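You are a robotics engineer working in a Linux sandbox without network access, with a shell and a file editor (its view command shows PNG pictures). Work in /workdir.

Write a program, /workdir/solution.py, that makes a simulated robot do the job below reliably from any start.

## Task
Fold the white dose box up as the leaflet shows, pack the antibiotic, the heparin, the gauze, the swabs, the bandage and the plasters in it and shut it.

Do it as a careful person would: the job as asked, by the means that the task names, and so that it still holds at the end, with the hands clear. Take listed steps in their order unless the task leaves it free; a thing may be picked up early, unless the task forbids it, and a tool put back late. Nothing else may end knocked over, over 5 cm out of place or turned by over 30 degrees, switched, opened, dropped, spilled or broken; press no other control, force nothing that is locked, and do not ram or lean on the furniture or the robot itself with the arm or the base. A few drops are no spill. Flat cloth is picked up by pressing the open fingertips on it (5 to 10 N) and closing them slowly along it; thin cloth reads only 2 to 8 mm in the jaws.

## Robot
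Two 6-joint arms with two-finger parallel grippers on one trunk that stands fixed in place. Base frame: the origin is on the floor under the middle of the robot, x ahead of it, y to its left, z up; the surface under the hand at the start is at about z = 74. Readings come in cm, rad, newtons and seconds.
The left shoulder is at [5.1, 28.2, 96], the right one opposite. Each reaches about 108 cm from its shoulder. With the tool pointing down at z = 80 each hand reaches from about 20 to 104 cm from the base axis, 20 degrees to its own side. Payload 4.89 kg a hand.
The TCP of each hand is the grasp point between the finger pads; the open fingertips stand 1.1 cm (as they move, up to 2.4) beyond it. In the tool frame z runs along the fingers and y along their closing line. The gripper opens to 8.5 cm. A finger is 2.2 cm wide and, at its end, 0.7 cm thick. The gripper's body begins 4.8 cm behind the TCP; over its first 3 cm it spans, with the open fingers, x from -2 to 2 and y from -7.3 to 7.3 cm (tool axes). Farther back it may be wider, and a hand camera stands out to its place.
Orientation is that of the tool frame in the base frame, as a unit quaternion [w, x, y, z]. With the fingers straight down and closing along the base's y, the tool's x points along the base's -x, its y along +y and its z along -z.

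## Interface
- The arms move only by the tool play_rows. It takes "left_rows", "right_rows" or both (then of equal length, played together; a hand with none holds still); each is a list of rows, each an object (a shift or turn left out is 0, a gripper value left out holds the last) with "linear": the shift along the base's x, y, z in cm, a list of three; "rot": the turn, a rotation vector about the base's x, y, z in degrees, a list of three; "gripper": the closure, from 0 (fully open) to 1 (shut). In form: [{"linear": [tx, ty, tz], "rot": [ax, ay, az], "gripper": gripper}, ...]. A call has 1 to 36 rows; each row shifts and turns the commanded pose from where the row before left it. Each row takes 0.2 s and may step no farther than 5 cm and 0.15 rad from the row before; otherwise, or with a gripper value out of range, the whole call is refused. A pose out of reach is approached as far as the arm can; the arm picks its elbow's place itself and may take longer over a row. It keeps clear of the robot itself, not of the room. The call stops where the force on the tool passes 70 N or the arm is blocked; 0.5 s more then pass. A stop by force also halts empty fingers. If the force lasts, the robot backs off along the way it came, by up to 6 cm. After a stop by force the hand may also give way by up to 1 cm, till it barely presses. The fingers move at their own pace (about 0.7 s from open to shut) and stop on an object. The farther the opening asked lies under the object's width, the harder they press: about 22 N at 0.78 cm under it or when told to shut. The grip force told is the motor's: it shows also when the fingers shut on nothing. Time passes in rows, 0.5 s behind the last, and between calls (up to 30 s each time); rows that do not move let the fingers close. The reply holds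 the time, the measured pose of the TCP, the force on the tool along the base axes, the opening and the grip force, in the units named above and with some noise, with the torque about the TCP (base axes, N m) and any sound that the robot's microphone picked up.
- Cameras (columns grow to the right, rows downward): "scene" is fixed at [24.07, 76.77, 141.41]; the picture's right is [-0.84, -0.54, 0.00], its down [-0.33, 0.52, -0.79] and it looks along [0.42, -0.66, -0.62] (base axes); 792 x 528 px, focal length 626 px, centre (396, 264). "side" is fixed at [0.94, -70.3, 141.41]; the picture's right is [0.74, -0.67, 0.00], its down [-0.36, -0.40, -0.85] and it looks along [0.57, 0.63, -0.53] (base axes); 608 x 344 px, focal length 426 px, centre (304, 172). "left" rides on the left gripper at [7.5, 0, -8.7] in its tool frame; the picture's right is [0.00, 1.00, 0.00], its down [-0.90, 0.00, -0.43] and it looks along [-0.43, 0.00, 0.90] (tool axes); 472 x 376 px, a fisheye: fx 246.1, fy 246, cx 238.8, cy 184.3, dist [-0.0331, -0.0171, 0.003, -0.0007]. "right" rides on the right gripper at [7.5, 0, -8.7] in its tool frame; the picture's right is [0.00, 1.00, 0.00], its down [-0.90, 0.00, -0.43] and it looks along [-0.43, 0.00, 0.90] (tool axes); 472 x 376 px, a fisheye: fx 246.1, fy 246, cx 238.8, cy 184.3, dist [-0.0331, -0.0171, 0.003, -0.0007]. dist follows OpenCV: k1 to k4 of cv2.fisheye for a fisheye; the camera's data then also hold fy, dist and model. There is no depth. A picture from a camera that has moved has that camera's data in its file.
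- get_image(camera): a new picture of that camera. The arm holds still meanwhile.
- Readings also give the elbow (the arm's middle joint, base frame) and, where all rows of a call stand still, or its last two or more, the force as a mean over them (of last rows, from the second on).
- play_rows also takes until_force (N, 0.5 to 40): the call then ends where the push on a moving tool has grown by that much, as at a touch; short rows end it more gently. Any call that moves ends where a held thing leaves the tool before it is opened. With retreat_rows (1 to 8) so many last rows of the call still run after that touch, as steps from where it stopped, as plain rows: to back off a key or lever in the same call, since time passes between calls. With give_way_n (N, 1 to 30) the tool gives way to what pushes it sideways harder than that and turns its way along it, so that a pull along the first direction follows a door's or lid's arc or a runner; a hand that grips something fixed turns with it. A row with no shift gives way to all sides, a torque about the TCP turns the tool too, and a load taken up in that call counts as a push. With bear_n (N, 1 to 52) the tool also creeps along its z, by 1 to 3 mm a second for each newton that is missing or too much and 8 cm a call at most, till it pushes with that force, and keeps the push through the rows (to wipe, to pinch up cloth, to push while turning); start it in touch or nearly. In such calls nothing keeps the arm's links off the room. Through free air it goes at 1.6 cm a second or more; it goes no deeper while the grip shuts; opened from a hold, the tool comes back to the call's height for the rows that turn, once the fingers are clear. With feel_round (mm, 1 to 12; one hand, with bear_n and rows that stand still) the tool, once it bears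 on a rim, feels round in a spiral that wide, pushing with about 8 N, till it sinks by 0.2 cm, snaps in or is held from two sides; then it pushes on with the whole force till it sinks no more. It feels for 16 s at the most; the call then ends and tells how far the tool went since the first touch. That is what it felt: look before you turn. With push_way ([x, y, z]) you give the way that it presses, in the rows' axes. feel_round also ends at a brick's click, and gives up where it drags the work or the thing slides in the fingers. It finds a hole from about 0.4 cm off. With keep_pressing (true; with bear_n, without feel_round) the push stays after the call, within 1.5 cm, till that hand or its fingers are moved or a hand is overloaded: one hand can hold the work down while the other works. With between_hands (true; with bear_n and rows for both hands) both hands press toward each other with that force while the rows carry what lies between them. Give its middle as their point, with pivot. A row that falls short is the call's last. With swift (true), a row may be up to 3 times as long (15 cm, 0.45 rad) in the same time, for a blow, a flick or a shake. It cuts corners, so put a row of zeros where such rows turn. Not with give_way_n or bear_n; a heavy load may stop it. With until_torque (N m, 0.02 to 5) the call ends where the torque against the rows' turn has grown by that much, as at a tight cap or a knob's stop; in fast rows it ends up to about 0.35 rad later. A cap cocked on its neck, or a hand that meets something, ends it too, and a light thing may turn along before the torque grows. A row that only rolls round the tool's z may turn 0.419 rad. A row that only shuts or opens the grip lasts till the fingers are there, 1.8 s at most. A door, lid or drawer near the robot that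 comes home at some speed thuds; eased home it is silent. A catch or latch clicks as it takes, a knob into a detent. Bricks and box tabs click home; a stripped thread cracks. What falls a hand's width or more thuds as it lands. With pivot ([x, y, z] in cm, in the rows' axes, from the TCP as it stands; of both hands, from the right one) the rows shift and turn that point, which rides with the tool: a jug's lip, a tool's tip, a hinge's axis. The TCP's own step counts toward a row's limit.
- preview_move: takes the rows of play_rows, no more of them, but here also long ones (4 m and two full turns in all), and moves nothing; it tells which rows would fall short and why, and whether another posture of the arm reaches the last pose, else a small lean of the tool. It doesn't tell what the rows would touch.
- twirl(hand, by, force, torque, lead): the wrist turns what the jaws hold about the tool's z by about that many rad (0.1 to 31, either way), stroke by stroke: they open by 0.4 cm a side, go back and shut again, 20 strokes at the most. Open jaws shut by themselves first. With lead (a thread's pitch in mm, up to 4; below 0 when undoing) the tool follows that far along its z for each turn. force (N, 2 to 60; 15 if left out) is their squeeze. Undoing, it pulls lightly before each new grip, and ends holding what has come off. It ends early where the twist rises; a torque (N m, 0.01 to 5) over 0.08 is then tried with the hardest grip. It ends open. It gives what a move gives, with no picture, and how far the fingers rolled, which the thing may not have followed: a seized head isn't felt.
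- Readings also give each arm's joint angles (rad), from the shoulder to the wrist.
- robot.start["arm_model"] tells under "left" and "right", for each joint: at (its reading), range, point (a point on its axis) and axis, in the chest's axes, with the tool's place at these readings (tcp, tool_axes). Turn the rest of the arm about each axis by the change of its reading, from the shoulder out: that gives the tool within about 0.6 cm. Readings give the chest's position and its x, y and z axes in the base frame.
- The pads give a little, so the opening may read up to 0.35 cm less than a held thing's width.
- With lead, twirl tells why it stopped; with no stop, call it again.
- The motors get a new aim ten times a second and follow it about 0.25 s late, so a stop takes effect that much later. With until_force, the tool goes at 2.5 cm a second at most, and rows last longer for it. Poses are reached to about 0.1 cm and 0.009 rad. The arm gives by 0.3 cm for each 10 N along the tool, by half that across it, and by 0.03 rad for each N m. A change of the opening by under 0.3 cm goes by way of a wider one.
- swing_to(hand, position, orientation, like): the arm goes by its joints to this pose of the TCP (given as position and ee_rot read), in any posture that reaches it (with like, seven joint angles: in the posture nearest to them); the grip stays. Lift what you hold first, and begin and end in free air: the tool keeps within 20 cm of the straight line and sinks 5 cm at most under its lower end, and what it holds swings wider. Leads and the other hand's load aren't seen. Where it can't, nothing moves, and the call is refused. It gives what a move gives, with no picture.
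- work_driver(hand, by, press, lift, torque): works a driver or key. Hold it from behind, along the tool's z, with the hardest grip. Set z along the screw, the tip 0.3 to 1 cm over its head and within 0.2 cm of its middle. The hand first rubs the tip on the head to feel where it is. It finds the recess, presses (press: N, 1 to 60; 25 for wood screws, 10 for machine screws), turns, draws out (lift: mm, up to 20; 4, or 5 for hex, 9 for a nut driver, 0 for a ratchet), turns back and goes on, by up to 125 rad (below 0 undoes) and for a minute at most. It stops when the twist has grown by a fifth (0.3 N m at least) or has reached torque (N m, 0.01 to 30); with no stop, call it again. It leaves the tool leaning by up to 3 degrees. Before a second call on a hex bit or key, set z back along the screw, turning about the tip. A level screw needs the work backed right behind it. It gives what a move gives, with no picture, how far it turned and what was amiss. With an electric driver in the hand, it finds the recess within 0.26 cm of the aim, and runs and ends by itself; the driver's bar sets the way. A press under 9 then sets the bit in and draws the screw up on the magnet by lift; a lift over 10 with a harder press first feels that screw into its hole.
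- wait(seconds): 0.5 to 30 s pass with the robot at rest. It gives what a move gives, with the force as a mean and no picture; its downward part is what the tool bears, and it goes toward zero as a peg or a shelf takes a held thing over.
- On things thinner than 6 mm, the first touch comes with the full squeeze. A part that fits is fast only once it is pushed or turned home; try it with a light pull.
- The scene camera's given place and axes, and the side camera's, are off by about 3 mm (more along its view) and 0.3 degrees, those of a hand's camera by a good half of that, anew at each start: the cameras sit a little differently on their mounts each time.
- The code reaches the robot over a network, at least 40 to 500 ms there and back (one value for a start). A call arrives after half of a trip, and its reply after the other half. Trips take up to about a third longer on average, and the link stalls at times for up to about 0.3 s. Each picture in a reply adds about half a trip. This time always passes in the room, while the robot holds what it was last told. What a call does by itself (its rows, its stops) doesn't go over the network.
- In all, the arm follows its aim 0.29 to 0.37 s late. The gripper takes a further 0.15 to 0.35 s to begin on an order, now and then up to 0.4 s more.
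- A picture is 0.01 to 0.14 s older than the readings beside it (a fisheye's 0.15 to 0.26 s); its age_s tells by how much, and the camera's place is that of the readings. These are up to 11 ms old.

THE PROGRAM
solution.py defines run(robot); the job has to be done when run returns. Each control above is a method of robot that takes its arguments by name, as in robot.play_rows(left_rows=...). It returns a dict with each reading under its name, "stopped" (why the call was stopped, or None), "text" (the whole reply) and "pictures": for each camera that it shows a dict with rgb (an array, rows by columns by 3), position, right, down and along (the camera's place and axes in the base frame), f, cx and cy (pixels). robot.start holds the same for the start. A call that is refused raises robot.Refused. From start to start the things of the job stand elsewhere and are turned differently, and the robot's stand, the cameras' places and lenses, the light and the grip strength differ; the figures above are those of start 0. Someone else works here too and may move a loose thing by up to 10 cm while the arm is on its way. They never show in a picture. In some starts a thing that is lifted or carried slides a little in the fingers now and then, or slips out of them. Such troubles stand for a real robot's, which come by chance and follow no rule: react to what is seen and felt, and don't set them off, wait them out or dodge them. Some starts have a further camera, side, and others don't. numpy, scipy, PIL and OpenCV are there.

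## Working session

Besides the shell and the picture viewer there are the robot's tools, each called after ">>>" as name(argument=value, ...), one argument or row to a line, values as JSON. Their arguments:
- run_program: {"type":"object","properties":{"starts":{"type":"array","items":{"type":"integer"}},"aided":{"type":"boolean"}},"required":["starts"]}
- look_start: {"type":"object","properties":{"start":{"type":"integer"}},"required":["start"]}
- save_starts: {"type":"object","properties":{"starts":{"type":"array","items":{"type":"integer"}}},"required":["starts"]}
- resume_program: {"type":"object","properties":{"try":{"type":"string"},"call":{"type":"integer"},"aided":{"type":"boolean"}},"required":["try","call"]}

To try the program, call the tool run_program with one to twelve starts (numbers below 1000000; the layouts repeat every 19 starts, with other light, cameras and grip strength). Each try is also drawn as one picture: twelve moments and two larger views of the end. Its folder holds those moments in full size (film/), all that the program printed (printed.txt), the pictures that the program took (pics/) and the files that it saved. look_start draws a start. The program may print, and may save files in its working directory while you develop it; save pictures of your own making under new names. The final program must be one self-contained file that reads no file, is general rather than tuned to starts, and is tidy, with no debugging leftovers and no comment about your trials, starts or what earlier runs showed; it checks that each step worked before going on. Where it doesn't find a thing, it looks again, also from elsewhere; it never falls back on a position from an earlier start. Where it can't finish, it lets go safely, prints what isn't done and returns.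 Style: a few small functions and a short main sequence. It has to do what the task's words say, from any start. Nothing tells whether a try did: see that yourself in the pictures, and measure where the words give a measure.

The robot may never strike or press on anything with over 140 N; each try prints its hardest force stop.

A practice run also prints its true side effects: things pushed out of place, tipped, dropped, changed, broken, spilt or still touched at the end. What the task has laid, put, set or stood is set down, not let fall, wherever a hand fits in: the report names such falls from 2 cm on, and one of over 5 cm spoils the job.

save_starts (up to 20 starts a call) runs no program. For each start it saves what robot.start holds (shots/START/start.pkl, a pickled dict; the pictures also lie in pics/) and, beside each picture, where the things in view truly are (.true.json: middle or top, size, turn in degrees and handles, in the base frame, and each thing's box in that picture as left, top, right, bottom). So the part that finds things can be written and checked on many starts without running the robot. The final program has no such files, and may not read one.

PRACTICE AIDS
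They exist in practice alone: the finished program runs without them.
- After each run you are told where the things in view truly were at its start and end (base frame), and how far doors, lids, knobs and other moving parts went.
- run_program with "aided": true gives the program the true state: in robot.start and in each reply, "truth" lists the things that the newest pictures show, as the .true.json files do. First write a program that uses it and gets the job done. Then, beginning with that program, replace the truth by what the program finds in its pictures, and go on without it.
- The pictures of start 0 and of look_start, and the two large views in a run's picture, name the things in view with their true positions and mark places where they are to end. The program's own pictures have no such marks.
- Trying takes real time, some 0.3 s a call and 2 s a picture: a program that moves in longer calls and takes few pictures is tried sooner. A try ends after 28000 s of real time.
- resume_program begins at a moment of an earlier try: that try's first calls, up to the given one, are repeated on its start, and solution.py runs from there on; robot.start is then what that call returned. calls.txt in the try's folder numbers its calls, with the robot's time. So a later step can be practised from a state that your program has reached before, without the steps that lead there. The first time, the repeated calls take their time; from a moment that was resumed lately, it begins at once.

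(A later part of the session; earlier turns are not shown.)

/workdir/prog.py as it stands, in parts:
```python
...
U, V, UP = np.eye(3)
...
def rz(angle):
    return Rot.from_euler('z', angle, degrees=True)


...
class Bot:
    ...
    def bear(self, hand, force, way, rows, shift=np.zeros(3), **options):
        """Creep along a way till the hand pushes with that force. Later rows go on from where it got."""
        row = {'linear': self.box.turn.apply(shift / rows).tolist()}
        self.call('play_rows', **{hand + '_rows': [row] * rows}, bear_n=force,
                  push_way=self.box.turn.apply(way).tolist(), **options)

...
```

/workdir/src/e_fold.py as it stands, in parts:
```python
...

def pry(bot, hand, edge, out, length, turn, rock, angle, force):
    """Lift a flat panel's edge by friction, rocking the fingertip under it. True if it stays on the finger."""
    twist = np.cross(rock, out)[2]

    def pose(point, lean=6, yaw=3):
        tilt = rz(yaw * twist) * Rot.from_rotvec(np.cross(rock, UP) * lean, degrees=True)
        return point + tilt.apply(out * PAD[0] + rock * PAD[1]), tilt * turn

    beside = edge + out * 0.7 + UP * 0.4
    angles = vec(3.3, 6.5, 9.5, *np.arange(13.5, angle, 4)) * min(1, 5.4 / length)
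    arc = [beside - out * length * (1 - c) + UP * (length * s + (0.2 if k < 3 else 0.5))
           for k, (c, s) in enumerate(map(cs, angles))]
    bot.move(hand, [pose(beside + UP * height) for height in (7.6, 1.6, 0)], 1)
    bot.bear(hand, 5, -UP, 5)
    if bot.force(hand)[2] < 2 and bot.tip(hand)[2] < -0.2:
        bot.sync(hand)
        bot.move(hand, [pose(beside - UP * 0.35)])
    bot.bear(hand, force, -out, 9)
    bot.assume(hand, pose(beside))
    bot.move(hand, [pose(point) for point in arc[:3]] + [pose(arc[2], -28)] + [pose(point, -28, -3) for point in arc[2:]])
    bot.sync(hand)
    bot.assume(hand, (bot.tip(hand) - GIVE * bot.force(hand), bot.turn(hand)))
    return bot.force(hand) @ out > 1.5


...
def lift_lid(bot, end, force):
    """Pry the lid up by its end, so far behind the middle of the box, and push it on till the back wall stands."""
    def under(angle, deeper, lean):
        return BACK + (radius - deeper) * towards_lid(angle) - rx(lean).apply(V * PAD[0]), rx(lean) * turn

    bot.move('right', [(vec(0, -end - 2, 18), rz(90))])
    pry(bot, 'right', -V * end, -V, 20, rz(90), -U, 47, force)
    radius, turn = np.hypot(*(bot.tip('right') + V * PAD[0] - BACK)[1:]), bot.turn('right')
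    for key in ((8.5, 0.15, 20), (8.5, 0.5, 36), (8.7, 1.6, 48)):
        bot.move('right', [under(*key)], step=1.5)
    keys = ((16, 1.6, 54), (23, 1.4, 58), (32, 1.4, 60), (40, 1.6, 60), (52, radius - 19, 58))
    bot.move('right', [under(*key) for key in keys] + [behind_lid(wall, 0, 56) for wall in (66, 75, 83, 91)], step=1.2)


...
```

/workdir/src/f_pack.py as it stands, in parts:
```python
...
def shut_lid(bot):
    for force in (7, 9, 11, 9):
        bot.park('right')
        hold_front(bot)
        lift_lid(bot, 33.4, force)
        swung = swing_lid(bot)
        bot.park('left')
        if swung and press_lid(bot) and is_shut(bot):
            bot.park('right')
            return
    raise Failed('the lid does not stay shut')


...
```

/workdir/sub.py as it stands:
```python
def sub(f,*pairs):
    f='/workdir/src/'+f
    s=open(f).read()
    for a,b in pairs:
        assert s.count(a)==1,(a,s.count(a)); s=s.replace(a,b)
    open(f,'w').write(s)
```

```bash
cd /workdir && cat L.sh S.sh build.sh; ls; ./L.sh 053 10 "lift_lid|pry|press_lid|swing|END|==|hold_front" 200 | tail -100
```

```text
#!/bin/bash
# L.sh run start pattern : grep the log
grep -E "$3" /workdir/runs/$1_start$2/log.txt | cut -c1-${4:-200}
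#!/bin/bash
# summary of a run
for d in /workdir/runs/$1_start*; do f=$d/log.txt
echo "${d##*start}: $(grep -E '^(FAILED|CRASH)' $f | cut -c1-60) pry=$(grep -c 'pry:.*bear[12][0-9]' $f) drag=$(( $(grep -c 'drag_blank.*14 ' $f)/2 )) slide=$(( $(grep -c 'slide:.*bear' $f) )) grips=$(grep -c 'set_down.*stopped' $f) tabs=$(grep -c 'seat_tabs.*bear' $f) reach=$(grep 'out of reach' $f | awk '{print $1 $3}' | tr '\n' ' ') $(python3 - $f <<'P'
import re,sys
w=[];q=[]
for l in open(sys.argv[1]):
    m=re.search(r'fit #(\d+) locate.*q([\d.]+) err\((\S+) (\S+) (\S+)\)',l)
    if m:
        n,s,u,v,y=map(float,m.groups())
        if s<0.5 or max(abs(u),abs(v))>0.35 or abs(y)>0.8: w.append('#%d q%.2f(%.1f %.1f %.1f)'%(n,s,u,v,y))
print('fits:',*w[:5])
P
) $(grep '^END' $f | grep -oE ' (lid|lid flap|back wall):[-0-9]+' | tr -d '\n')"
done
#!/bin/bash
# build.sh final | build.sh "<python that sets DEV>"
cd /workdir
cat src/a_head.py src/b_see.py src/c_bot.py src/d_room.py src/e_fold.py src/f_pack.py > prog.py
if [ "$1" = final ]; then cp prog.py solution.py; else cat prog.py src/z_dev.py > solution.py; echo "$1" >> solution.py; fi
python3 -m py_compile solution.py && wc -l prog.py
L.sh
S.sh
__pycache__
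build.sh
dev.py
exp.py
k2.py
k3.py
k4.py
k5.py
k6.py
kin.py
last.sh
lib.py
m2.py
m3.py
maps.py
mock.py
mont.py
pics
prog.py
runs
shots
solution.py
src
src_046
src_051
start0
steps.py
sub.py
t1.py
t10.py
t11.py
t12.py
t2.py
t3.py
t4.py
t5.py
t6.py
t7.py
t8.py
t9.py
v
vw.py
#6 344.2 lift_lid:1041 r(-0.02 -38.26 3.94) F(0.3 -0.6 -1.4) o0.00 | err(-0.10 0.00 -0.2) iw100 fw90 wt79 lfe90 rfe90 ls90 rs89 
#7 345.6 lift_lid:1041 r(0.06 -37.64 3.49) F(-0.2 0.4 0.3) o0.00 | err(-0.10 0.00 -0.2) iw100 fw90 wt79 lfe90 rfe90 ls90 rs89 
#8 346.7 lift_lid:1041 r(-0.03 -36.39 3.42) F(0.2 0.3 0.2) o0.00 | err(-0.10 0.00 -0.2) iw100 fw90 wt79 lfe90 rfe90 ls90 rs89 
#9 354.7 lift_lid:1043 r(-0.01 -15.49 15.89) F(0.4 -0.2 0.1) o0.00 | err(-0.10 0.00 -0.2) iw100 fw90 wt79 lfe90 rfe90 ls90 rs89 lbe89 
#10 356.8 lift_lid:1043 r(-0.10 -9.89 16.87) F(-0.5 -0.2 0.1) o0.00 | err(-0.10 0.00 -0.0) iw100 fw90 wt79 lfe90 rfe90 ls90 rs89 lbe89 
#17 374.1 lift_lid:1037 r(-0.02 -40.00 18.03) F(-0.4 0.6 -0.4) o0.00 | err(0.03 0.32 0.2) iw100 fw90 wt79 lfe90 rfe90 ls90 rs89 lbe89 
#18 376.1 pry:821 r(-0.49 -39.84 0.40) F(0.4 -0.0 -0.9) o0.00 | err(0.03 0.32 0.1) iw100 fw90 wt79 lfe90 rfe90 ls90 rs89 
#19 377.8 pry:822.bear5 r(-0.55 -39.86 0.02) F(-3.7 -2.0 7.9) o0.00 | err(0.03 0.32 0.1) iw100 fw90 wt79 lfe90 rfe90 ls90 rs89 
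#20 380.4 pry:826.bear12 r(-0.48 -39.18 0.03) F(-3.2 -11.8 6.0) o0.00 | err(0.03 0.32 0.1) iw100 fw90 wt79 lfe90 rfe90 ls90 rs89 
#21 384.7 pry:828 r(-0.50 -38.74 4.15) F(-0.9 -13.1 1.4) o0.00 | err(-0.08 0.22 0.1) iw100 fw90 wt79 lfe90 rfe90 ls90 rs89 
#22 386.1 lift_lid:1041 r(-0.02 -38.41 4.00) F(0.4 -6.0 0.7) o0.00 | err(-0.08 0.22 -0.3) iw100 fw90 wt79 lfe90 rfe90 ls90 rs89 
#23 387.2 lift_lid:1041 r(-0.03 -37.68 3.69) F(-0.4 -0.8 -0.2) o0.00 | err(-0.08 0.22 -0.3) iw100 fw90 wt79 lfe90 rfe90 ls90 rs89 
#24 388.5 lift_lid:1041 r(-0.02 -36.80 3.37) F(-0.2 -0.3 -0.7) o0.00 | err(-0.08 0.22 -0.3) iw100 fw90 wt79 lfe90 rfe90 ls90 rs89 
#25 396.7 lift_lid:1043 r(0.07 -15.58 15.94) F(0.1 -1.0 0.2) o0.00 | err(-0.08 0.22 -0.2) lid10 iw100 fw90 wt79 lf1 lfe90 rfe90 ls90 
#26 398.8 lift_lid:1043 r(-0.03 -9.76 16.86) F(0.1 -1.1 0.1) o0.00 | err(-0.08 0.22 -0.3) lid10 iw100 fw90 wt79 lf1 lfe90 rfe90 ls90 
== fold the wings and the flap in #34 
#43 442.3 pry:821 r(17.10 -26.70 0.32) F(0.3 -0.1 0.4) o0.00 | err(-0.07 0.34 0.2) lf1 rbe89 lbe89 ls90 
#44 444.1 pry:822.bear5 r(17.13 -26.71 0.02) F(-2.1 -0.4 4.9) o0.00 | err(-0.07 0.34 0.2) lf1 rbe89 lbe89 ls90 
#45 446.6 pry:826.bear16 r(16.28 -26.75 0.04) F(14.7 1.3 2.1) o0.00 | err(-0.07 0.34 0.2) lf1 rbe89 lbe89 ls90 
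#46 451.0 pry:828 r(14.79 -26.74 3.51) F(12.5 1.3 6.7) o0.00 | err(-0.07 0.34 0.2) llw49 lf1 rbe89 lbe89 rs89 
#54 470.0 pry:821 r(-16.85 -26.69 0.58) F(-0.3 0.5 0.0) o0.00 | err(-0.19 0.31 0.4) llw99 lf1 rbe89 lbe89 rs89 
#55 471.7 pry:822.bear5 r(-16.85 -26.73 -0.24) F(-0.1 -0.7 -0.7) o0.00 | err(-0.19 0.31 0.4) llw99 lf1 rbe89 lbe89 rs89 
#56 472.7 pry:825 r(-17.12 -26.62 0.04) F(0.5 -0.2 -0.4) o0.00 | err(-0.19 0.31 0.4) llw99 lf1 rbe89 lbe89 rs89 
#57 475.2 pry:826.bear16 r(-16.06 -26.66 0.03) F(-16.6 -2.6 3.1) o0.00 | err(-0.39 0.42 0.3) llw99 lf1 bw1 rbe89 lbe89 rs89 
#58 479.6 pry:828 r(-14.48 -26.59 3.51) F(-13.4 1.6 7.3) o0.00 | err(-0.39 0.42 0.2) rlw49 llw99 lf1 bw1 rbe89 lbe89 rs89 
#72 511.0 pry:821 r(-0.66 -39.76 0.61) F(0.5 -0.3 0.4) o0.00 | err(-0.04 0.43 0.1) lf1 lbe89 rbe89 llw99 rlw96 ls90 
#73 512.7 pry:822.bear5 r(-0.62 -39.78 0.02) F(-3.0 -1.4 7.7) o0.00 | err(-0.04 0.43 0.1) lf1 lbe89 rbe89 llw99 rlw96 ls90 
#74 515.2 pry:826.bear16 r(-0.55 -39.22 0.02) F(-0.9 -15.7 7.3) o0.00 | err(-0.04 0.43 0.1) lf1 lbe89 rbe89 llw99 rlw96 ls90 
#75 519.6 pry:828 r(-0.51 -37.49 3.61) F(3.9 -11.6 7.6) o0.00 | err(-0.04 0.33 -0.0) lf53 lbe89 rbe89 llw99 rlw96 ls90 
== pack the box #84 
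== shut the lid #166 
#170 747.9 hold_front:1120 l(4.11 9.43 6.77) F(-0.6 -0.3 0.7) o0.02 | err(0.10 -0.10 -0.1) wt79 iw100 lfe90 fw90 ls90 rfe90 rs89 lbe89 
#171 750.3 hold_front:1121.hold_down18 l(4.09 9.41 5.62) F(-4.9 0.4 19.6) o0.02 | err(0.10 -0.10 0.0) wt79 iw100 lfe90 fw90 ls90 rfe90 rs89 lbe89 
#172 753.5 lift_lid:1037 r(0.03 -35.29 18.01) F(0.2 0.2 0.7) o0.01 | err(0.10 -0.10 -0.0) wt79 iw100 lfe90 fw90 ls90 rfe90 lf79 rs89 
#173 755.5 pry:821 r(-0.73 -35.40 0.73) F(-3.1 -3.0 11.5) o0.01 | err(0.10 -0.10 -0.1) lf78 wt79 iw100 lfe90 fw90 lid-2 ls90 rfe90 
#174 757.2 pry:822.bear5 r(-0.73 -35.36 0.77) F(-0.3 -1.0 4.2) o0.01 | err(0.10 -0.10 -0.1) lf79 wt79 iw100 lfe90 fw90 lid-2 ls90 rfe90 
#175 759.8 pry:826.bear7 r(-0.72 -34.64 0.87) F(0.2 -0.7 6.0) o0.01 | err(0.00 -0.10 0.0) lf88 wt79 iw100 lfe90 fw90 lid-2 ls90 rfe90 
#176 764.1 pry:828 r(-0.79 -34.10 4.97) F(0.3 -0.4 -0.6) o0.01 | err(0.00 -0.10 -0.0) lf89 wt79 iw100 lfe90 fw90 lid-2 ls90 rfe90 
#177 765.6 lift_lid:1041 r(0.02 -34.13 3.30) F(-1.3 -1.9 0.7) o0.01 | err(0.00 -0.10 -0.2) lf94 wt79 iw100 lfe90 fw90 lid-2 ls90 rfe90 
#178 766.7 lift_lid:1041 r(0.06 -33.67 2.96) F(-0.1 -3.3 0.1) o0.01 | err(0.00 -0.10 -0.2) lf106 wt79 iw100 lfe90 fw90 lid-1 ls90 rfe90 
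#179 767.9 lift_lid:1041 r(-0.02 -32.41 2.81) F(-1.0 -3.0 0.6) o0.01 | err(0.00 -0.10 -0.2) lf126 wt79 iw100 lfe90 fw90 lid-1 ls90 rfe90 
#180 776.0 lift_lid:1043 r(-0.05 -11.28 16.67) F(0.1 1.1 0.1) o0.01 | err(0.00 -0.10 -0.1) wt79 iw100 lfe90 fw90 ls90 rfe90 rbe89 bw3 
#181 777.1 lift_lid:1043 r(0.00 -9.94 16.88) F(-0.2 0.2 -0.1) o0.01 | err(0.00 -0.10 -0.1) wt79 iw100 lfe90 fw90 ls90 rfe90 rbe89 lbe89 
#182 779.1 swing_lid:1131 r(0.13 -3.44 15.18) F(0.3 -0.3 -0.3) o0.01 | err(0.00 -0.10 -0.1) wt79 iw100 lfe90 fw90 ls90 rfe90 lbe89 rbe89 
#183 781.2 swing_lid:1131 r(-0.06 -2.06 14.39) F(0.1 0.6 0.4) o0.01 | err(0.00 -0.10 0.0) wt79 iw100 lfe90 fw90 ls90 rfe90 rbe89 lbe89 
#184 782.3 swing_lid:1131 r(0.02 -0.89 13.51) F(-0.0 -0.9 -0.3) o0.01 | err(0.00 -0.10 0.0) wt79 iw100 lfe90 fw90 ls90 rfe90 lbe89 rbe89 
#185 783.5 swing_lid:1131 r(0.05 0.32 12.40) F(-0.4 0.6 0.6) o0.01 | err(0.00 -0.10 -0.1) wt79 iw100 lfe90 fw90 ls90 rfe90 rs89 lbe89 
#186 784.6 swing_lid:1131 r(-0.03 1.56 11.14) F(-0.6 1.0 0.1) o0.01 | err(0.00 -0.10 -0.1) wt79 iw100 lfe90 fw90 ls90 rfe90 rs89 rbe89 
#187 785.8 swing_lid:1131 r(-0.02 2.28 9.74) F(1.2 0.1 0.0) o0.01 | err(0.00 -0.10 -0.1) wt79 iw100 lfe90 fw90 ls90 rfe90 rs89 rbe89 
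#188 786.9 swing_lid:1131 r(-0.07 2.56 8.57) F(0.0 0.3 -0.1) o0.01 | err(0.00 -0.10 -0.1) wt79 iw100 lfe90 fw90 ls90 rfe90 rs89 rbe89 
#189 788.0 swing_lid:1131 r(0.10 2.85 7.48) F(-0.2 0.0 -0.4) o0.01 | err(0.00 -0.10 -0.1) wt79 iw100 lfe90 fw90 ls90 rs89 rfe90 lbe89 
#192 796.8 press_lid:1139 r(-0.05 2.67 4.42) F(-0.8 -0.4 -0.3) o0.01 | err(0.00 -0.10 -0.1) wt79 iw100 fw90 rs89 ls90 rfe90 lfe90 rbe89 
#193 798.2 press_lid:1143.rise r(0.01 2.55 13.96) F(-0.2 -0.7 0.2) o0.01 | err(0.00 -0.10 -0.1) wt79 iw100 fw90 ls90 rs89 rfe90 lfe90 lbe89 
#198 810.0 hold_front:1120 l(4.09 9.52 6.56) F(0.6 -0.0 0.3) o0.02 | err(0.11 -0.08 -0.0) wt79 lfe90 iw100 fw90 ls90 rfe90 rs89 lbe89 
#199 812.4 hold_front:1121.hold_down18 l(4.14 9.49 5.60) F(-4.4 -0.3 17.7) o0.02 | err(0.11 -0.08 -0.0) wt79 lfe90 iw100 fw90 ls90 rfe90 rs89 lbe89 
#200 815.6 lift_lid:1037 r(-0.05 -35.37 18.17) F(0.2 0.2 -0.2) o0.01 | err(0.11 -0.08 -0.1) wt79 lfe90 iw100 fw90 ls90 rfe90 lf79 rs89 
#201 817.5 pry:821 r(-0.59 -35.26 0.76) F(-2.4 -1.8 8.8) o0.01 | err(0.11 -0.08 -0.0) lf80 wt79 lfe90 iw100 fw90 lid-2 ls90 rfe90 
#202 819.3 pry:822.bear5 r(-0.58 -35.28 0.77) F(-1.5 -1.5 4.7) o0.01 | err(0.11 -0.08 -0.0) lf80 wt79 lfe90 iw100 fw90 lid-2 ls90 rfe90 
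#203 821.8 pry:826.bear9 r(-0.57 -34.42 0.89) F(0.2 -8.8 5.8) o0.01 | err(0.11 -0.08 -0.0) lf91 wt79 lfe90 iw100 fw90 lid-2 ls90 rfe90 
#204 826.2 pry:828 r(-0.64 -33.77 4.99) F(0.3 -5.7 0.9) o0.01 | err(0.11 -0.18 0.1) lf94 wt79 lfe90 iw100 fw90 lid-1 ls90 rfe90 
#205 827.5 lift_lid:1041 r(-0.08 -33.88 3.30) F(-2.0 -5.8 0.8) o0.01 | err(-0.10 -0.27 -0.4) lf97 wt79 lfe90 iw100 fw90 lid-1 ls90 rfe90 
#206 828.7 lift_lid:1041 r(-0.00 -33.55 3.00) F(-0.5 -8.8 1.8) o0.01 | err(-0.10 -0.27 -0.5) lf111 wt79 lfe90 iw100 fw90 lid-1 ls90 rfe90 
#207 829.9 lift_lid:1041 r(0.03 -32.12 2.79) F(-0.1 -3.0 1.2) o0.01 | err(-0.10 -0.27 -0.5) lf127 wt79 lfe90 iw100 fw90 lid-1 rlw96 ls90 
#208 837.9 lift_lid:1043 r(0.14 -11.31 16.79) F(-0.4 -0.2 -0.6) o0.01 | err(-0.10 -0.27 -0.6) wt79 lfe90 iw100 fw90 ls90 rfe90 bw4 rbe89 
#209 839.0 lift_lid:1043 r(-0.06 -9.94 16.92) F(0.2 0.8 -0.6) o0.01 | err(-0.10 -0.27 -0.6) wt79 lfe90 iw100 fw90 ls90 rfe90 rbe89 lbe89 
#210 841.1 swing_lid:1131 r(0.05 -3.27 15.10) F(0.9 -0.3 0.1) o0.01 | err(-0.10 -0.27 -0.5) wt79 lfe90 iw100 fw90 ls90 rfe90 rbe89 lbe89 
#211 843.2 swing_lid:1131 r(-0.09 -2.16 14.38) F(-0.0 -0.5 -0.1) o0.01 | err(-0.10 -0.27 -0.5) wt79 lfe90 iw100 fw90 ls90 rfe90 rbe89 lbe89 
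#212 844.5 swing_lid:1131 r(-0.03 -0.89 13.52) F(-0.4 -0.4 0.2) o0.01 | err(-0.10 -0.27 -0.5) wt79 lfe90 iw100 fw90 ls90 rfe90 rbe89 lbe89 
#213 845.6 swing_lid:1131 r(0.01 0.40 12.52) F(-0.0 -0.1 -1.0) o0.01 | err(-0.10 -0.27 -0.3) wt79 lfe90 iw100 fw90 ls90 rfe90 rs89 rbe89 
#214 846.8 swing_lid:1131 r(0.00 1.50 11.19) F(-1.0 0.2 -1.6) o0.01 | err(-0.10 -0.27 -0.3) wt79 lfe90 iw100 fw90 ls90 rfe90 rs89 rbe89 
#215 848.0 swing_lid:1131 r(0.15 2.21 9.72) F(0.8 0.1 0.8) o0.01 | err(-0.10 -0.27 -0.3) wt79 lfe90 iw100 fw90 ls90 rfe90 rs89 lbe89 
#216 849.1 swing_lid:1131 r(-0.07 2.56 8.44) F(0.2 -0.3 -0.2) o0.01 | err(-0.10 -0.27 -0.3) wt79 lfe90 iw100 fw90 ls90 rs89 rfe90 rbe89 
#217 850.2 swing_lid:1131 r(0.09 2.82 7.32) F(0.3 0.8 0.3) o0.01 | err(-0.10 -0.27 -0.2) wt79 lfe90 iw100 fw90 ls90 rs89 rfe90 lbe89 
#220 858.8 press_lid:1139 r(-0.01 2.84 4.43) F(0.8 -0.1 -0.3) o0.01 | err(-0.10 -0.27 -0.6) wt79 iw100 fw90 rs89 ls90 rfe90 lfe90 rbe89 
#221 860.2 press_lid:1143.rise r(0.18 3.03 14.17) F(0.5 -0.7 0.2) o0.01 | err(-0.10 -0.27 -0.6) wt79 iw100 fw90 ls90 rs89 lfe90 rfe90 lbe89 
#226 871.9 hold_front:1120 l(3.98 9.18 6.76) F(0.4 -0.0 0.6) o0.02 | err(0.08 -0.11 -0.1) wt79 iw100 fw90 lfe90 ls90 rfe90 rs89 lbe89 
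#227 874.2 hold_front:1121.hold_down18 l(3.96 9.18 5.67) F(-4.6 1.1 19.6) o0.02 | err(0.08 -0.11 -0.1) wt78 iw101 fw90 lfe90 ls90 rfe90 rs89 lbe89 
#228 877.4 lift_lid:1037 r(0.10 -35.53 17.81) F(-0.8 0.3 0.2) o0.01 | err(0.08 -0.11 0.0) wt78 iw101 fw90 lfe90 ls90 rfe90 lf79 rs89 
#229 879.5 pry:821 r(-0.59 -35.30 0.52) F(0.3 -0.3 1.2) o0.01 | err(0.08 -0.11 0.1) lf83 wt78 iw101 fw90 lfe90 lid-2 ls90 rfe90 
#230 881.2 pry:822.bear5 r(-0.53 -35.29 0.01) F(-1.3 0.5 5.8) o0.01 | err(0.08 -0.11 0.1) lf85 wt78 iw101 fw90 lfe90 lid-2 ls90 rfe90 
#231 883.8 pry:826.bear11 r(-0.49 -34.44 0.01) F(0.3 -6.0 7.5) o0.01 | err(0.08 -0.11 0.0) lf96 wt78 iw101 fw90 lfe90 lid-2 ls90 rfe90 
#232 888.1 pry:828 r(-0.57 -33.86 4.07) F(-2.7 -6.3 0.9) o0.01 | err(0.07 -0.21 0.5) lf91 wt78 iw101 fw90 lfe90 lid-2 ls90 rfe90 
#233 890.4 lift_lid:1041 r(-0.10 -33.61 3.06) F(-0.3 -0.1 0.1) o0.01 | err(-0.03 -0.31 0.4) lf79 wt78 iw101 fw90 lfe90 lid-1 ls90 rfe90 
#234 891.6 lift_lid:1041 r(0.01 -33.14 2.97) F(-0.8 0.1 -0.9) o0.01 | err(-0.03 -0.31 0.4) lf79 wt78 iw101 fw90 lfe90 ls90 rfe90 
#235 892.7 lift_lid:1041 r(0.00 -32.09 2.63) F(0.5 -0.7 0.0) o0.01 | err(-0.03 -0.31 0.4) lf79 wt78 iw101 fw90 lfe90 ls90 rfe90 
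#236 900.7 lift_lid:1043 r(0.08 -11.46 16.81) F(0.5 0.1 0.3) o0.01 | err(-0.03 -0.31 0.3) lid8 wt78 iw101 fw90 lfe90 lf79 llw99 rlw96 
#237 901.8 lift_lid:1043 r(0.01 -9.90 16.83) F(1.1 -0.7 0.2) o0.01 | err(-0.03 -0.21 0.3) lid8 wt78 iw101 fw90 lfe90 lf79 llw99 rlw96 
#238 903.8 swing_lid:1131 r(0.00 -3.33 15.25) F(0.5 -1.3 0.7) o0.01 | err(-0.03 -0.21 0.2) lid32 wt78 iw101 fw90 lfe90 lf79 llw99 rlw96 
#239 904.9 swing_lid:1131 r(0.05 -2.17 14.49) F(-0.3 -1.6 0.8) o0.01 | err(-0.03 -0.21 0.2) lid39 wt78 iw101 fw90 lfe90 lf79 llw99 rlw96 
#240 906.1 swing_lid:1131 r(-0.10 -0.83 13.45) F(0.3 -0.4 0.5) o0.01 | err(-0.03 -0.21 0.2) lid47 wt78 iw101 fw90 lfe90 lf79 rlw96 llw99 
#241 907.2 swing_lid:1131 r(-0.03 0.29 12.49) F(-0.1 -1.6 0.9) o0.01 | err(-0.03 -0.21 0.2) lid54 wt78 iw101 fw90 lfe90 lf79 llw99 rlw96 
#242 908.4 swing_lid:1131 r(0.07 1.47 11.16) F(0.2 -1.2 1.0) o0.01 | err(-0.03 -0.21 0.2) lid63 wt78 lf90 iw101 fw90 lfe90 llw99 rlw96 
#243 909.6 swing_lid:1131 r(0.01 2.07 9.86) F(-0.1 -2.7 1.2) o0.01 | err(-0.03 -0.21 0.2) lid70 lf102 wt78 iw101 fw90 lfe90 llw99 rlw96 
#244 910.7 swing_lid:1131 r(0.06 2.55 8.61) F(-1.9 -1.5 1.3) o0.01 | err(-0.03 -0.21 0.3) lid76 lf109 wt78 iw101 fw90 lfe90 llw99 rlw96 
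#245 911.9 swing_lid:1131 r(0.06 2.73 7.56) F(-0.3 -2.3 6.0) o0.01 | err(-0.03 -0.21 0.3) lid81 wt78 lf113 iw101 fw90 lfe90 llw99 rlw96 
#248 919.2 press_lid:1139 r(0.01 2.85 5.42) F(-0.7 0.4 1.6) o0.01 | err(-0.12 -0.10 0.8) lid92 wt78 lf88 iw101 fw90 rlw96 llw99 bw90 !! stopped in row 9 (right hand): F
#249 922.0 press_lid:1141.bear12 r(0.02 2.84 5.39) F(-3.4 -0.0 11.8) o0.01 | err(-0.12 -0.10 0.8) lid92 wt78 lf88 iw101 fw90 rlw96 llw99 bw90 
#250 947.6 press_lid:1142.wait l(-3.91 32.14 24.11) F(-0.6 1.5 -0.1) o0.02 r(0.06 2.83 5.39) F(-1.5 -0.2 12.0) o0.01 | err(-0.13 -0.20 0.8) lid92 wt78 lf88 iw101 fw90 rlw96 llw99 bw90 
#251 949.9 press_lid:1143.rise r(-0.08 2.68 13.66) F(1.1 -0.1 0.5) o0.01 | err(-0.13 -0.20 0.8) lid92 wt78 iw101 lf88 fw90 rlw96 llw99 bw90 
END {'antibiotic': ([72.9, 2.0, 75.4], 0), 'heparin': ([72.6, 10.5, 75.3], 0), 'gauze': ([65.8, 10.1, 75.3], 0), 'swabs': ([77.9, 10.6, 75.4], 0), 'bandage': ([78.1, 3.9, 75.5], 0), 'plasters': ([65.9
```

```bash
cd /workdir && sed -n '/^def hold_front/,/^# ------.*the job/p' src_046/f_pack.py; echo ------051; sed -n '/^def hold_front/,/^# ------.*the job/p' src_051/f_pack.py; sed -n '/^def raise_back_wall/,/^def crease_lid/p' src_051/e_fold.py; ls runs | tail -20
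```

```text
------051
def hold_front(bot):
    """Find the box, then hold it by its front wall, where the finger also guides the flap."""
    turn = rx(-15) * rz(-90)
    for _ in range(3):
        locate(bot, 'left', RIM_MARKS, 2)
        bot.move('left', [(vec(4, v, z), turn) for v, z in ((14, 16), (13, 7), (9.5, 6.6))], 1)
        bot.hold_down('left', 18)
        if abs(bot.tip('left')[2] - 5.7) < 0.7 and bot.load('left') > 10:
            return
    raise Failed('the front wall cannot be held')


def behind_lid(wall, lid, along, lean):
    """The pose that pushes on the lid's outside, for these angles of the back wall and the lid."""
    normal = towards_lid(wall + lid - 90)
    point = BACK + 5.3 * towards_lid(wall) + along * towards_lid(wall + lid)
    return touching(point + CARD / 2 * normal, normal, rx(lean))


def swing_lid(bot):
    """Push the back wall up and the lid over. False where the lid resists or the box gets away."""
    def rising(walls):
        return [behind_lid(wall, 0, np.interp(wall, (25, 70), (15, 12)), np.interp(wall, (25, 90), (62, 55))) for wall in walls]

    start, turn = rising([14])[0]
    bot.move('right', [(vec(0, -42, 12), rx(50)), (start - V * 7, turn)], 1)
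    stages = [rising(np.linspace(14, 40, 6)), rising(np.linspace(45, 91, 10)),
              [behind_lid(90, lid, 12, 55 - lid / 4) for lid in np.linspace(0, 34, 6)]]
    for poses in stages + [[behind_lid(90, lid, 12, 40)] * 2 for lid in (41, 48, 56, 64, 72, 78, 84)]:
        if bot.move('right', poses, step=2) or bot.load('right') > 15 or bot.force('left')[2] < 6:
            bot.move('right', [(bot.tip('right') + vec(0, -14, 3), bot.turn('right'))], step=2)
            return False
    return True


def is_shut(bot):
    """Whether the packs are hidden and, seen low from behind, the lid does not stand over the front wall."""
    view, = bot.look({'right': (-3, -13, 26, 0)})
    level = np.isfinite(edge_offsets(view, bot.box, edge_marks(RIM_EDGE[:2], z=5.55), 0.6)).mean() > 0.6
    return level and not any(lies_in_box(bot, view, name) for name in PACKS)


def shut_lid(bot):
    for _ in range(3):
        bot.park('right')
        hold_front(bot)
        swung = swing_lid(bot)
        bot.park('left')
        if swung:
            bot.move('right', [behind_lid(90, 90, 12, 40)])
            for force in (6, 12):
                bot.bear('right', force, -UP, 10)
            bot.wait(25)
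            bot.rise('right', 14)
            bot.wait(10)
            if is_shut(bot):
                bot.park('right')
                return
    raise Failed('the lid does not stay shut')


# ---------------------------------------------------------------- the job
def raise_back_wall(bot):
    """Pry the lid up by its flap and push it over till the back wall stands. Let go, it leans back again."""
    def behind(angle, deeper, lean):
        return BACK + (radius - deeper) * towards_lid(angle) - rx(lean).apply(V * PAD[0]), rx(lean) * turn

    keys = [(8.5, 0.15, 20), (8.5, 0.5, 36), (8.7, 1.6, 48), (16, 1.6, 54), (23, 1.4, 58), (32, 1.4, 60), (42, 1.6, 60),
            (54, 8, 58), (66, 11, 57), (80, 11, 56), (93, 11, 55)]
    for force in (10, 12, 14, 16, 12):
        bot.move('right', [(vec(0, -40, 12), rz(90))])
        pry(bot, 'right', V * -38, -V, 20, rz(90), -U, 47, force)
        radius, turn = np.hypot(*(bot.tip('right') + V * PAD[0] - BACK)[1:]), bot.turn('right')
        for key in keys:
            bot.move('right', [behind(*key)], step=1.5)
        bot.wait(2)
        bot.move('right', [behind(*key) for key in keys[:6:-1]] + [behind(36, -8, 50), (vec(0, -44, 20), rz(90))], step=3)
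        if has_left(bot, 'right', vec(0, -34.5, CARD), U * 5):
            return
        locate(bot, 'right', LID_MARKS, -24)
    raise Failed('the back wall does not come up')


def crease_lid(bot):
045_start5
045_start6
046_start10
046_start2
046_start3
046_start4
046_start7
046_start8
047_start4
048_start4
049_start4
050_start4
051_start10
051_start11
051_start12
051_start13
051_start8
051_start9
052_start9
053_start10
```

```bash
cd /workdir && ./L.sh 046 4 "lift|swing|press_lid|hold_front|shut" 220 | tail -32; echo; ./L.sh 053 10 "raise_back_wall|crease_lid|pin:" 200
```

```text
#203 454.8 hold_front:947 l(6.96 9.72 6.58) F(-0.5 -0.5 0.3) o0.01 | err(0.05 0.05 -0.1) lfe90 wt76 iw102 fw90 lf79 ls91 rfe90 
#204 457.2 hold_front:948.hold_down18 l(7.01 9.80 5.50) F(-5.5 0.6 18.3) o0.01 | err(0.05 0.05 -0.1) lfe90 wt76 iw102 fw90 lf79 ls91 rfe90 
== shut the lid #320 
#324 711.9 hold_front:947 l(3.92 9.37 6.57) F(-0.4 -0.3 0.2) o0.00 | err(0.03 -0.02 -0.2) wt76 iw102 fw90 lfe90 ls91 rfe90 rs90 lbe89 
#325 714.4 hold_front:948.hold_down18 l(3.93 9.36 5.62) F(-5.6 0.2 18.0) o0.00 | err(0.03 -0.02 -0.2) wt76 iw102 fw90 lfe90 rfe90 ls91 rs90 lbe89 
#326 717.2 swing_lid:1028 r(-0.11 -36.78 4.35) F(-0.7 -0.7 0.2) o0.00 | err(0.03 -0.02 -0.2) wt76 iw102 fw90 lfe90 lf79 rfe90 ls91 lid-1 
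#327 719.9 swing_lid:1032 r(0.09 -24.94 11.84) F(-0.3 -0.7 0.6) o0.00 | err(0.03 -0.02 -0.1) lf79 wt76 iw102 fw90 lfe90 llw99 rlw90 
#328 722.8 swing_lid:1032 r(-0.03 -9.85 16.86) F(0.1 0.2 -0.5) o0.00 | err(0.03 -0.02 -0.1) lid6 wt76 iw102 fw90 lfe90 lf79 llw99 rlw90 
#329 724.8 swing_lid:1032 r(-0.02 -3.38 15.17) F(0.2 -2.0 0.1) o0.00 | err(0.03 -0.02 -0.1) lid33 wt76 iw102 fw90 lfe90 lf79 llw99 rlw90 
#330 726.1 swing_lid:1032 r(-0.06 -2.22 14.40) F(1.0 -2.8 0.8) o0.00 | err(0.03 -0.02 -0.1) lid40 wt76 iw102 fw90 lfe90 lf79 llw99 rlw90 
#331 727.4 swing_lid:1032 r(-0.03 -0.95 13.56) F(-0.7 -0.4 0.6) o0.00 | err(0.03 -0.02 -0.1) lid47 wt76 iw102 fw90 lfe90 lf79 llw99 rlw90 
#332 728.6 swing_lid:1032 r(-0.05 0.44 12.37) F(-0.7 -1.7 1.2) o0.00 | err(0.03 -0.02 -0.1) lid56 wt76 iw102 fw90 lfe90 lf79 llw99 rlw90 
#333 729.9 swing_lid:1032 r(0.07 1.48 11.28) F(0.3 -1.6 1.1) o0.00 | err(0.03 -0.02 0.2) lid63 wt76 lf86 iw102 fw90 lfe90 llw99 rlw90 
#334 731.1 swing_lid:1032 r(0.03 2.26 9.86) F(0.9 -2.9 2.9) o0.00 | err(0.03 -0.02 0.2) lid70 lf99 wt76 iw102 fw90 lfe90 llw99 rlw90 
#335 732.4 swing_lid:1032 r(-0.01 2.67 8.65) F(-1.2 -0.6 2.2) o0.00 | err(0.03 -0.02 0.2) lid76 lf104 wt76 iw102 fw90 lfe90 llw99 rlw90 
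#336 733.6 swing_lid:1032 r(-0.00 2.79 7.50) F(-1.4 -2.1 4.7) o0.00 | err(0.03 -0.02 0.2) lid82 wt76 lf107 iw102 fw90 lfe90 llw99 rlw90 
#339 739.8 shut_lid:1052 r(0.05 2.95 6.01) F(-0.9 -0.1 0.6) o0.00 | err(-0.07 0.08 0.4) lid90 wt76 lf90 iw102 fw90 llw99 rlw90 bw90 
#340 742.7 shut_lid:1054.bear6 r(0.05 2.94 5.39) F(-0.8 -0.3 6.2) o0.00 | err(-0.07 0.08 0.4) lid92 wt76 lf88 iw102 fw90 llw99 rlw90 bw90 
#341 745.5 shut_lid:1054.bear12 r(0.05 2.93 5.38) F(-2.6 0.6 11.9) o0.00 | err(-0.07 0.08 0.4) lid92 wt76 lf88 iw102 fw90 llw99 rlw90 bw90 
#342 771.2 shut_lid:1055.wait l(-4.13 31.98 24.09) F(-0.2 0.2 0.6) o0.00 r(0.09 2.94 5.38) F(-0.7 -0.9 12.2) o0.00 | err(-0.07 0.08 0.5) lid92 wt76 lf88 iw102 fw90 llw99 rlw90 bw90 
#343 772.7 shut_lid:1056.rise r(0.03 2.99 13.35) F(-0.4 0.4 -0.4) o0.00 | err(-0.07 0.08 0.5) lid93 wt76 lf87 iw102 fw90 llw99 rlw90 rs90 
#344 783.3 shut_lid:1057.wait l(-4.10 31.98 24.07) F(0.6 -0.7 -0.2) o0.00 r(0.03 2.99 13.34) F(-1.0 0.2 -0.1) o0.00 | err(-0.07 0.08 0.5) lid93 wt76 lf87 iw102 fw90 llw99 rlw90 rs90 
#345 785.6 is_shut:1040.look r(4.45 -12.96 14.89) F(-0.0 0.6 0.0) o0.00 | err(-0.07 0.08 0.4) lbe90 bw88 lid93 rbe90 llw99 ls91 rlw90 rs90 

#11 359.4 raise_back_wall:1050.wait l(0.15 2.13 0.83) F(-5.9 0.7 44.4) o0.02 r(-0.08 -9.87 16.89) F(-0.1 -0.4 0.1) o0.00 | err(-0.10 0.00 -0.0) iw100 fw90 wt79 lfe90 rfe90 ls90 rs89 lbe89 
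#12 364.5 raise_back_wall:1051 r(0.20 -43.97 20.21) F(-0.0 -0.4 0.1) o0.00 | err(-0.10 0.00 -0.0) iw100 fw90 wt79 lfe90 rfe90 ls90 rs89 lbe89 
#13 366.9 raise_back_wall:1053.look r(-0.12 -35.99 18.69) F(0.3 0.1 -0.1) o0.00 | err(-0.10 0.00 -0.0) iw100 fw90 wt79 lfe90 rfe90 ls90 rs89 lbe89 
   shows #14 raise_back_wall:1053 False iw100 fw90 wt79 lfe90 rfe90 ls90 rs89 lbe89
#27 401.4 raise_back_wall:1050.wait l(0.18 1.97 0.85) F(-2.0 3.0 42.9) o0.02 r(-0.04 -9.75 16.86) F(-0.1 -0.8 -0.3) o0.00 | err(-0.08 0.22 -0.3) lid10 iw100 fw90 wt79 lf1 lfe90 rfe90 ls90 
#28 406.6 raise_back_wall:1051 r(-0.07 -43.97 20.09) F(0.9 -0.4 0.6) o0.00 | err(-0.18 0.23 -0.3) iw100 fw90 wt79 lfe90 rfe90 ls90 rs89 lf1 
#29 408.9 raise_back_wall:1053.look r(0.01 -35.97 18.85) F(0.3 -1.0 -0.7) o0.00 | err(-0.17 0.23 -0.4) iw100 fw90 wt79 lf1 lfe90 rfe90 ls90 rs89 
   shows #30 raise_back_wall:1053 True iw100 fw90 wt79 lf1 lfe90 rfe90 ls90 rs89
#31 415.0 raise_back_wall:1058 r(0.13 -23.67 0.66) F(0.2 -0.4 -0.5) o0.00 | err(-0.18 0.23 -0.3) lid-3 iw100 fw90 wt79 lfe90 rfe90 bw3 ls90 
#32 417.8 raise_back_wall:1060.bear5 r(0.08 -23.65 0.27) F(-1.8 1.7 5.0) o0.00 | err(-0.18 0.23 -0.3) iw100 fw90 wt79 lfe90 rfe90 ls90 
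#33 421.4 raise_back_wall:1061.wait l(0.20 1.95 0.85) F(-2.1 2.9 42.4) o0.02 r(0.08 -23.65 0.27) F(-1.9 0.7 5.6) o0.00 | err(-0.18 0.23 -0.3) iw100 fw90 wt79 lfe90 rfe90 ls90 
#34 422.9 raise_back_wall:1062.rise r(0.13 -23.55 11.79) F(0.2 0.1 -0.2) o0.00 | err(-0.17 0.23 -0.3) iw100 fw90 wt79 lfe90 rfe90 ls90 rs89 
#36 426.6 pin:799.rise l(-0.36 1.93 9.91) F(-0.2 -0.5 0.3) o0.02 | err(-0.07 0.22 -0.4) wt79 iw100 fw90 rfe90 lfe90 rs89 ls90 rbe89 
#37 427.8 pin:799.rise l(-0.38 1.76 12.07) F(-0.0 -1.1 0.0) o0.02 | err(-0.07 0.22 -0.4) wt79 iw100 fw90 rfe90 lfe90 rs89 ls90 rbe89 
#38 431.3 pin:800 l(0.17 -25.83 6.99) F(-0.0 -0.6 -0.7) o0.02 | err(-0.07 0.22 -0.5) lf1 rbe89 lbe89 rs89 
#39 434.4 pin:801 l(-0.03 -26.23 1.09) F(-0.2 0.3 0.0) o0.02 | err(-0.07 0.22 -0.5) lf1 rbe89 lbe89 rs89 
#40 436.8 pin:802.hold_down50 l(0.02 -26.21 0.39) F(-13.7 6.0 48.8) o0.02 | err(-0.07 0.22 -0.5) lf1 rbe89 lbe89 rs89 
#65 496.8 pin:799.rise l(-0.47 -26.46 8.96) F(0.3 0.4 0.9) o0.02 | err(-0.20 0.21 0.4) rlw96 llw99 lf1 rbe89 lbe89 rs89 
#66 498.0 pin:799.rise l(-0.48 -26.29 11.98) F(0.9 0.4 1.3) o0.02 | err(-0.20 0.21 0.4) rlw96 llw99 lf1 rbe89 lbe89 rs89 
#67 499.5 pin:800 l(0.06 -18.98 7.03) F(-0.1 -1.4 -0.7) o0.02 | err(-0.20 0.21 0.4) rbe89 lbe89 llw99 rlw96 lf1 ls90 
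#68 502.6 pin:801 l(0.05 -19.08 1.07) F(-0.1 -0.1 0.0) o0.02 | err(-0.20 0.21 0.4) rbe89 lbe89 llw99 rlw96 lf1 rs89 
#69 505.0 pin:802.hold_down50 l(0.06 -19.09 0.37) F(-13.8 5.4 50.4) o0.02 | err(-0.19 0.31 0.3) rbe89 lbe89 llw99 rlw96 lf1 rs89 
#81 532.1 crease_lid:1077.rise l(-0.11 -19.17 11.48) F(0.3 0.1 -0.5) o0.02 | err(-0.04 0.33 0.1) rbe89 lbe89 rlw96 llw99 lf79 rs89 
#82 533.4 crease_lid:1077.rise l(-0.01 -19.22 13.94) F(0.0 0.3 -0.4) o0.02 | err(-0.04 0.33 0.1) rbe89 lbe89 llw99 rlw96 lf79 rs89 
```

```bash
cd /workdir && sed -n '/^def hold_front/,$p' src_046/e_fold.py; ./L.sh 046 4 "^#20[3-9]|^#21[0-3]" 220
```

```text
def hold_front(bot, u):
    """Find the box, then hold it by its front wall, where the finger also guides the flap."""
    turn = rx(-15) * rz(-90)
    for _ in range(3):
        locate(bot, 'left', RIM_MARKS, 2)
        bot.move('left', [(vec(u, v, z), turn) for v, z in ((14, 16), (13, 7), (9.5, 6.6))], 1)
        bot.hold_down('left', 18)
        if abs(bot.tip('left')[2] - 5.7) < 0.7 and bot.load('left') > 10:
            return
    raise Failed('the front wall cannot be held')


def raise_back_wall(bot):
    """Swing the lid up by its near wing till the back wall stands; let go, they stay half way up."""
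    def holding(angle):
        along, wing = towards_lid(angle), towards_lid(angle + 90)
        z, x = -cs(56)[0] * wing - cs(56)[1] * along, cs(56)[1] * wing - cs(56)[0] * along
        return vec(-10.75, -9.65, CARD / 2) + 15 * along + 2 * wing, Rot.from_matrix(np.c_[x, np.cross(z, x), z]) * DOWN.inv()

    bot.rise('right', 12)
    bot.rise('left', 14)
    hold_front(bot, 7)
    point, turn = holding(0)
    bot.move('right', [(vec(-12, -34, 12), rx(15)), (point + vec(0, -3, 7), turn), (point, turn)], closure(3), step=3)
    bot.move('right', [(point, turn)] * 3, 1)
    if not 0.1 < bot.opening('right') < 0.7:
        raise Failed('the wing is not in the fingers')
    bot.move('right', [holding(angle) for angle in np.linspace(0, 93, 22)], step=2)
    bot.wait(2)
    bot.move('right', [holding(angle) for angle in np.linspace(86, 45, 8)], step=2)
    point, turn = holding(45)
    bot.move('right', [(point, turn)] * 4 + [(point + vec(-3, 3, 5), turn), (point + vec(-4, 0, 12), turn)], closure(4), step=2)
    bot.park('right')


#203 454.8 hold_front:947 l(6.96 9.72 6.58) F(-0.5 -0.5 0.3) o0.01 | err(0.05 0.05 -0.1) lfe90 wt76 iw102 fw90 lf79 ls91 rfe90 
#204 457.2 hold_front:948.hold_down18 l(7.01 9.80 5.50) F(-5.5 0.6 18.3) o0.01 | err(0.05 0.05 -0.1) lfe90 wt76 iw102 fw90 lf79 ls91 rfe90 
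#205 464.8 raise_back_wall:965 r(-10.74 -24.70 2.18) F(0.6 0.2 -0.1) o2.99 | err(-0.05 0.04 -0.0) rlw97 lfe90 wt76 iw102 fw90 ls91 lf79 
#206 466.3 raise_back_wall:966 r(-10.70 -24.63 2.23) F(0.5 0.4 2.9) o0.33 | err(-0.05 0.04 -0.0) rlw90 lfe90 wt76 iw102 fw90 ls91 lf79 
#207 471.6 raise_back_wall:969 r(-10.82 -6.89 15.09) F(-0.2 -1.6 0.2) o0.29 | err(0.05 -0.05 0.7) rlw90 lfe90 wt76 iw102 fw90 lid6 ls91 lf79 
#208 474.2 raise_back_wall:970.wait l(7.19 9.83 5.49) F(-1.1 1.6 18.1) o0.01 r(-10.83 -6.85 15.07) F(-1.0 -1.2 -0.2) o0.29 | err(0.05 -0.15 1.1) rlw89 lfe90 wt76 iw102 fw90 lid6 ls91 lf79 
#209 476.7 raise_back_wall:971 r(-10.76 -18.67 12.24) F(1.7 1.7 -0.5) o0.31 | err(-0.05 -0.06 0.4) rlw90 lfe90 wt76 iw102 fw90 lid2 ls91 lf79 
#210 480.0 raise_back_wall:973 r(-14.80 -18.97 24.03) F(-0.5 -0.8 -0.5) o4.02 | err(-0.05 -0.06 0.5) lfe90 wt76 iw102 fw90 ls91 rfe90 rlw90 lbe89 
#211 483.3 park:421 r(-3.98 -48.07 24.02) F(-1.4 0.5 -0.2) o0.00 | err(-0.05 -0.06 0.4) lfe90 wt76 iw102 fw90 ls91 rfe90 lbe89 rs90 
#212 484.7 pack_box:998.rise l(6.98 9.75 13.09) F(-0.2 0.4 0.9) o0.01 | err(-0.05 -0.06 0.4) wt76 lfe90 iw102 fw90 ls91 rfe90 lf79 lbe89 
#213 489.4 locate:428.look l(2.51 -0.07 18.85) F(0.1 -0.3 0.6) o0.01 | err(-0.05 -0.06 0.4) wt76 ls91 iw102 fw90 lbe89 lfe90 lf79 rs90 
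```

```bash
cd /workdir && ./L.sh 053 10 "^#[1-6] " 200; for s in 8 9 10 11 12 13; do ./L.sh 051 $s "raise_back_wall|pry" 110 | grep -A5 -m1 raise_back_wall | sed -n '4,6p'; done; grep "^==" runs/053_start10/log.txt; head -3 runs/053_start10/calls.txt; wc -l runs/053_start10/calls.txt
```

```text
#1 332.1 lift_lid:1037 r(-0.02 -40.16 18.08) F(-0.4 0.1 -0.3) o0.00 | err(0.00 0.00 0.0) iw100 fw90 wt79 lfe90 rfe90 ls90 rs89 lbe89 
#2 334.1 pry:821 r(-0.60 -39.85 0.37) F(0.5 0.3 -0.1) o0.00 | err(0.00 0.00 -0.1) iw100 fw90 wt79 lfe90 rfe90 ls90 rs89 
#3 335.8 pry:822.bear5 r(-0.56 -39.89 0.02) F(-1.1 -1.8 5.8) o0.00 | err(0.00 0.00 -0.2) iw100 fw90 wt79 lfe90 rfe90 ls90 rs89 
#4 338.4 pry:826.bear10 r(-0.50 -39.11 0.01) F(0.6 -3.2 6.4) o0.00 | err(-0.10 0.00 -0.2) iw100 fw90 wt79 lfe90 rfe90 ls90 rs89 
#5 342.7 pry:828 r(-0.66 -38.41 4.04) F(0.4 -0.8 -0.5) o0.00 | err(-0.10 0.00 -0.2) iw100 fw90 wt79 lfe90 rfe90 ls90 rs89 
#6 344.2 lift_lid:1041 r(-0.02 -38.26 3.94) F(0.3 -0.6 -1.4) o0.00 | err(-0.10 0.00 -0.2) iw100 fw90 wt79 lfe90 rfe90 ls90 rs89 
#202 440.4 pry:763.bear10 r(-0.59 -39.08 0.02) F(0.5 -6.0 6.2) o0.00 | err(0.13 0.21 -0.3) iw99 fw90 wt80 lfe9
#203 444.8 pry:765 r(-0.69 -38.67 4.22) F(3.0 -10.9 1.7) o0.00 | err(0.03 0.21 -0.3) iw99 fw90 wt80 lfe90 rfe9
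#204 446.3 raise_back_wall:975 r(0.04 -38.38 3.91) F(-0.9 -3.9 0.9) o0.00 | err(0.03 0.11 -0.6) iw99 fw90 wt80
#191 437.3 pry:763.bear10 r(-0.64 -38.97 0.00) F(0.7 -5.2 4.5) o0.02 | err(0.04 0.13 -0.2) iw98 fw90 wt81 rfe9
#192 441.9 pry:765 r(-0.67 -38.60 4.13) F(-0.2 -9.5 1.5) o0.02 | err(0.03 0.03 -0.2) iw98 fw90 wt81 rfe90 lfe9
#193 443.5 raise_back_wall:975 r(-0.14 -38.29 4.08) F(-1.4 -2.3 0.3) o0.02 | err(-0.07 0.04 -0.5) iw98 fw90 wt
#163 338.2 pry:763.bear10 r(-0.62 -39.04 0.03) F(0.2 -7.6 5.8) o0.00 | err(-0.01 0.15 -0.0) iw100 fw90 wt79 lf
#164 342.5 pry:765 r(-0.67 -38.66 4.13) F(2.3 -13.2 1.1) o0.00 | err(-0.01 0.15 -0.0) iw100 fw90 wt79 lfe90 rf
#165 343.9 raise_back_wall:975 r(-0.12 -38.33 3.92) F(-0.7 -2.3 0.2) o0.00 | err(-0.12 0.05 -0.4) iw100 fw90 w
#166 357.9 pry:763.bear10 r(-0.51 -39.13 0.02) F(0.5 -10.2 7.2) o0.00 | err(0.00 0.33 -0.1) iw101 fw90 wt78 rf
#167 362.3 pry:765 r(-0.56 -38.71 4.17) F(0.1 -13.8 2.1) o0.00 | err(0.00 0.23 -0.1) iw101 fw90 wt78 rfe90 lfe
#168 363.7 raise_back_wall:975 r(-0.19 -38.47 3.93) F(0.4 -3.2 1.1) o0.00 | err(0.01 0.13 -0.4) iw101 fw90 wt7
#162 358.1 pry:763.bear10 r(-0.62 -39.03 0.02) F(-0.6 -5.3 7.0) o0.00 | err(0.08 0.18 -0.2) iw101 fw90 wt78 rf
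#163 362.6 pry:765 r(-0.77 -38.64 4.06) F(0.3 -9.5 1.2) o0.00 | err(0.08 0.08 -0.1) iw101 fw90 wt78 rfe90 lfe9
#164 364.0 raise_back_wall:975 r(-0.04 -38.35 4.00) F(-0.5 -1.9 0.0) o0.00 | err(-0.02 0.08 -0.5) iw101 fw90 w
#216 489.5 pry:763.bear10 r(-0.47 -39.12 0.01) F(0.1 -7.5 3.1) o0.00 | err(-0.01 0.29 -0.1) iw100 fw90 wt79 lf
#217 494.1 pry:765 r(-0.49 -38.71 4.24) F(3.3 -9.8 0.6) o0.00 | err(-0.01 0.19 -0.2) iw100 fw90 wt79 lfe90 rfe
#218 495.8 raise_back_wall:975 r(-0.00 -38.40 3.94) F(-0.2 -4.1 -0.2) o0.00 | err(-0.10 0.09 -0.6) iw100 fw90 
== fold the back wall up #0 
== fold the wings and the flap in #34 
== pack the box #84 
== shut the lid #166 
1 1.8 s play_rows
2 1.8 s get_image
3 2.0 s get_image
415 runs/053_start10/calls.txt
```

```bash
cd /workdir && python3 - <<'E'
from sub import sub
sub('e_fold.py',
("def pry(bot, hand, edge, out, length, turn, rock, angle, force):","def pry(bot, hand, edge, out, length, turn, rock, angle, force, gap=0.7):"),
("beside = edge + out * 0.7 + UP * 0.4","beside = edge + out * gap + UP * 0.4"),
("bot.bear(hand, force, -out, 9)","bot.bear(hand, force, -out, round(13 * gap))"),
("pry(bot, 'right', -V * end, -V, 20, rz(90), -U, 47, force)","pry(bot, 'right', -V * end, -V, 20, rz(90), -U, 47, force, 1.7)"),
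("for force in (10, 12, 14, 16, 12):","for force in (9, 11, 13, 15, 12):"))
sub('f_pack.py',("for force in (7, 9, 11, 9):","for force in (9, 10, 12, 10):"))
E
./build.sh "DEV={'first':9}"; sed -n '322,328p' runs/053_start10/calls.txt; sed -n '240,246p' runs/053_start10/calls.txt
```

```text
1204 prog.py
322 733.7 s play_rows
323 735.3 s play_rows
324 737.2 s play_rows
325 737.3 s get_image
326 741.0 s play_rows
327 743.7 s play_rows
328 743.8 s get_image
240 532.1 s play_rows
241 533.4 s play_rows
242 535.5 s play_rows
243 538.6 s play_rows
244 541.0 s play_rows
245 541.1 s get_image
246 542.5 s play_rows
```

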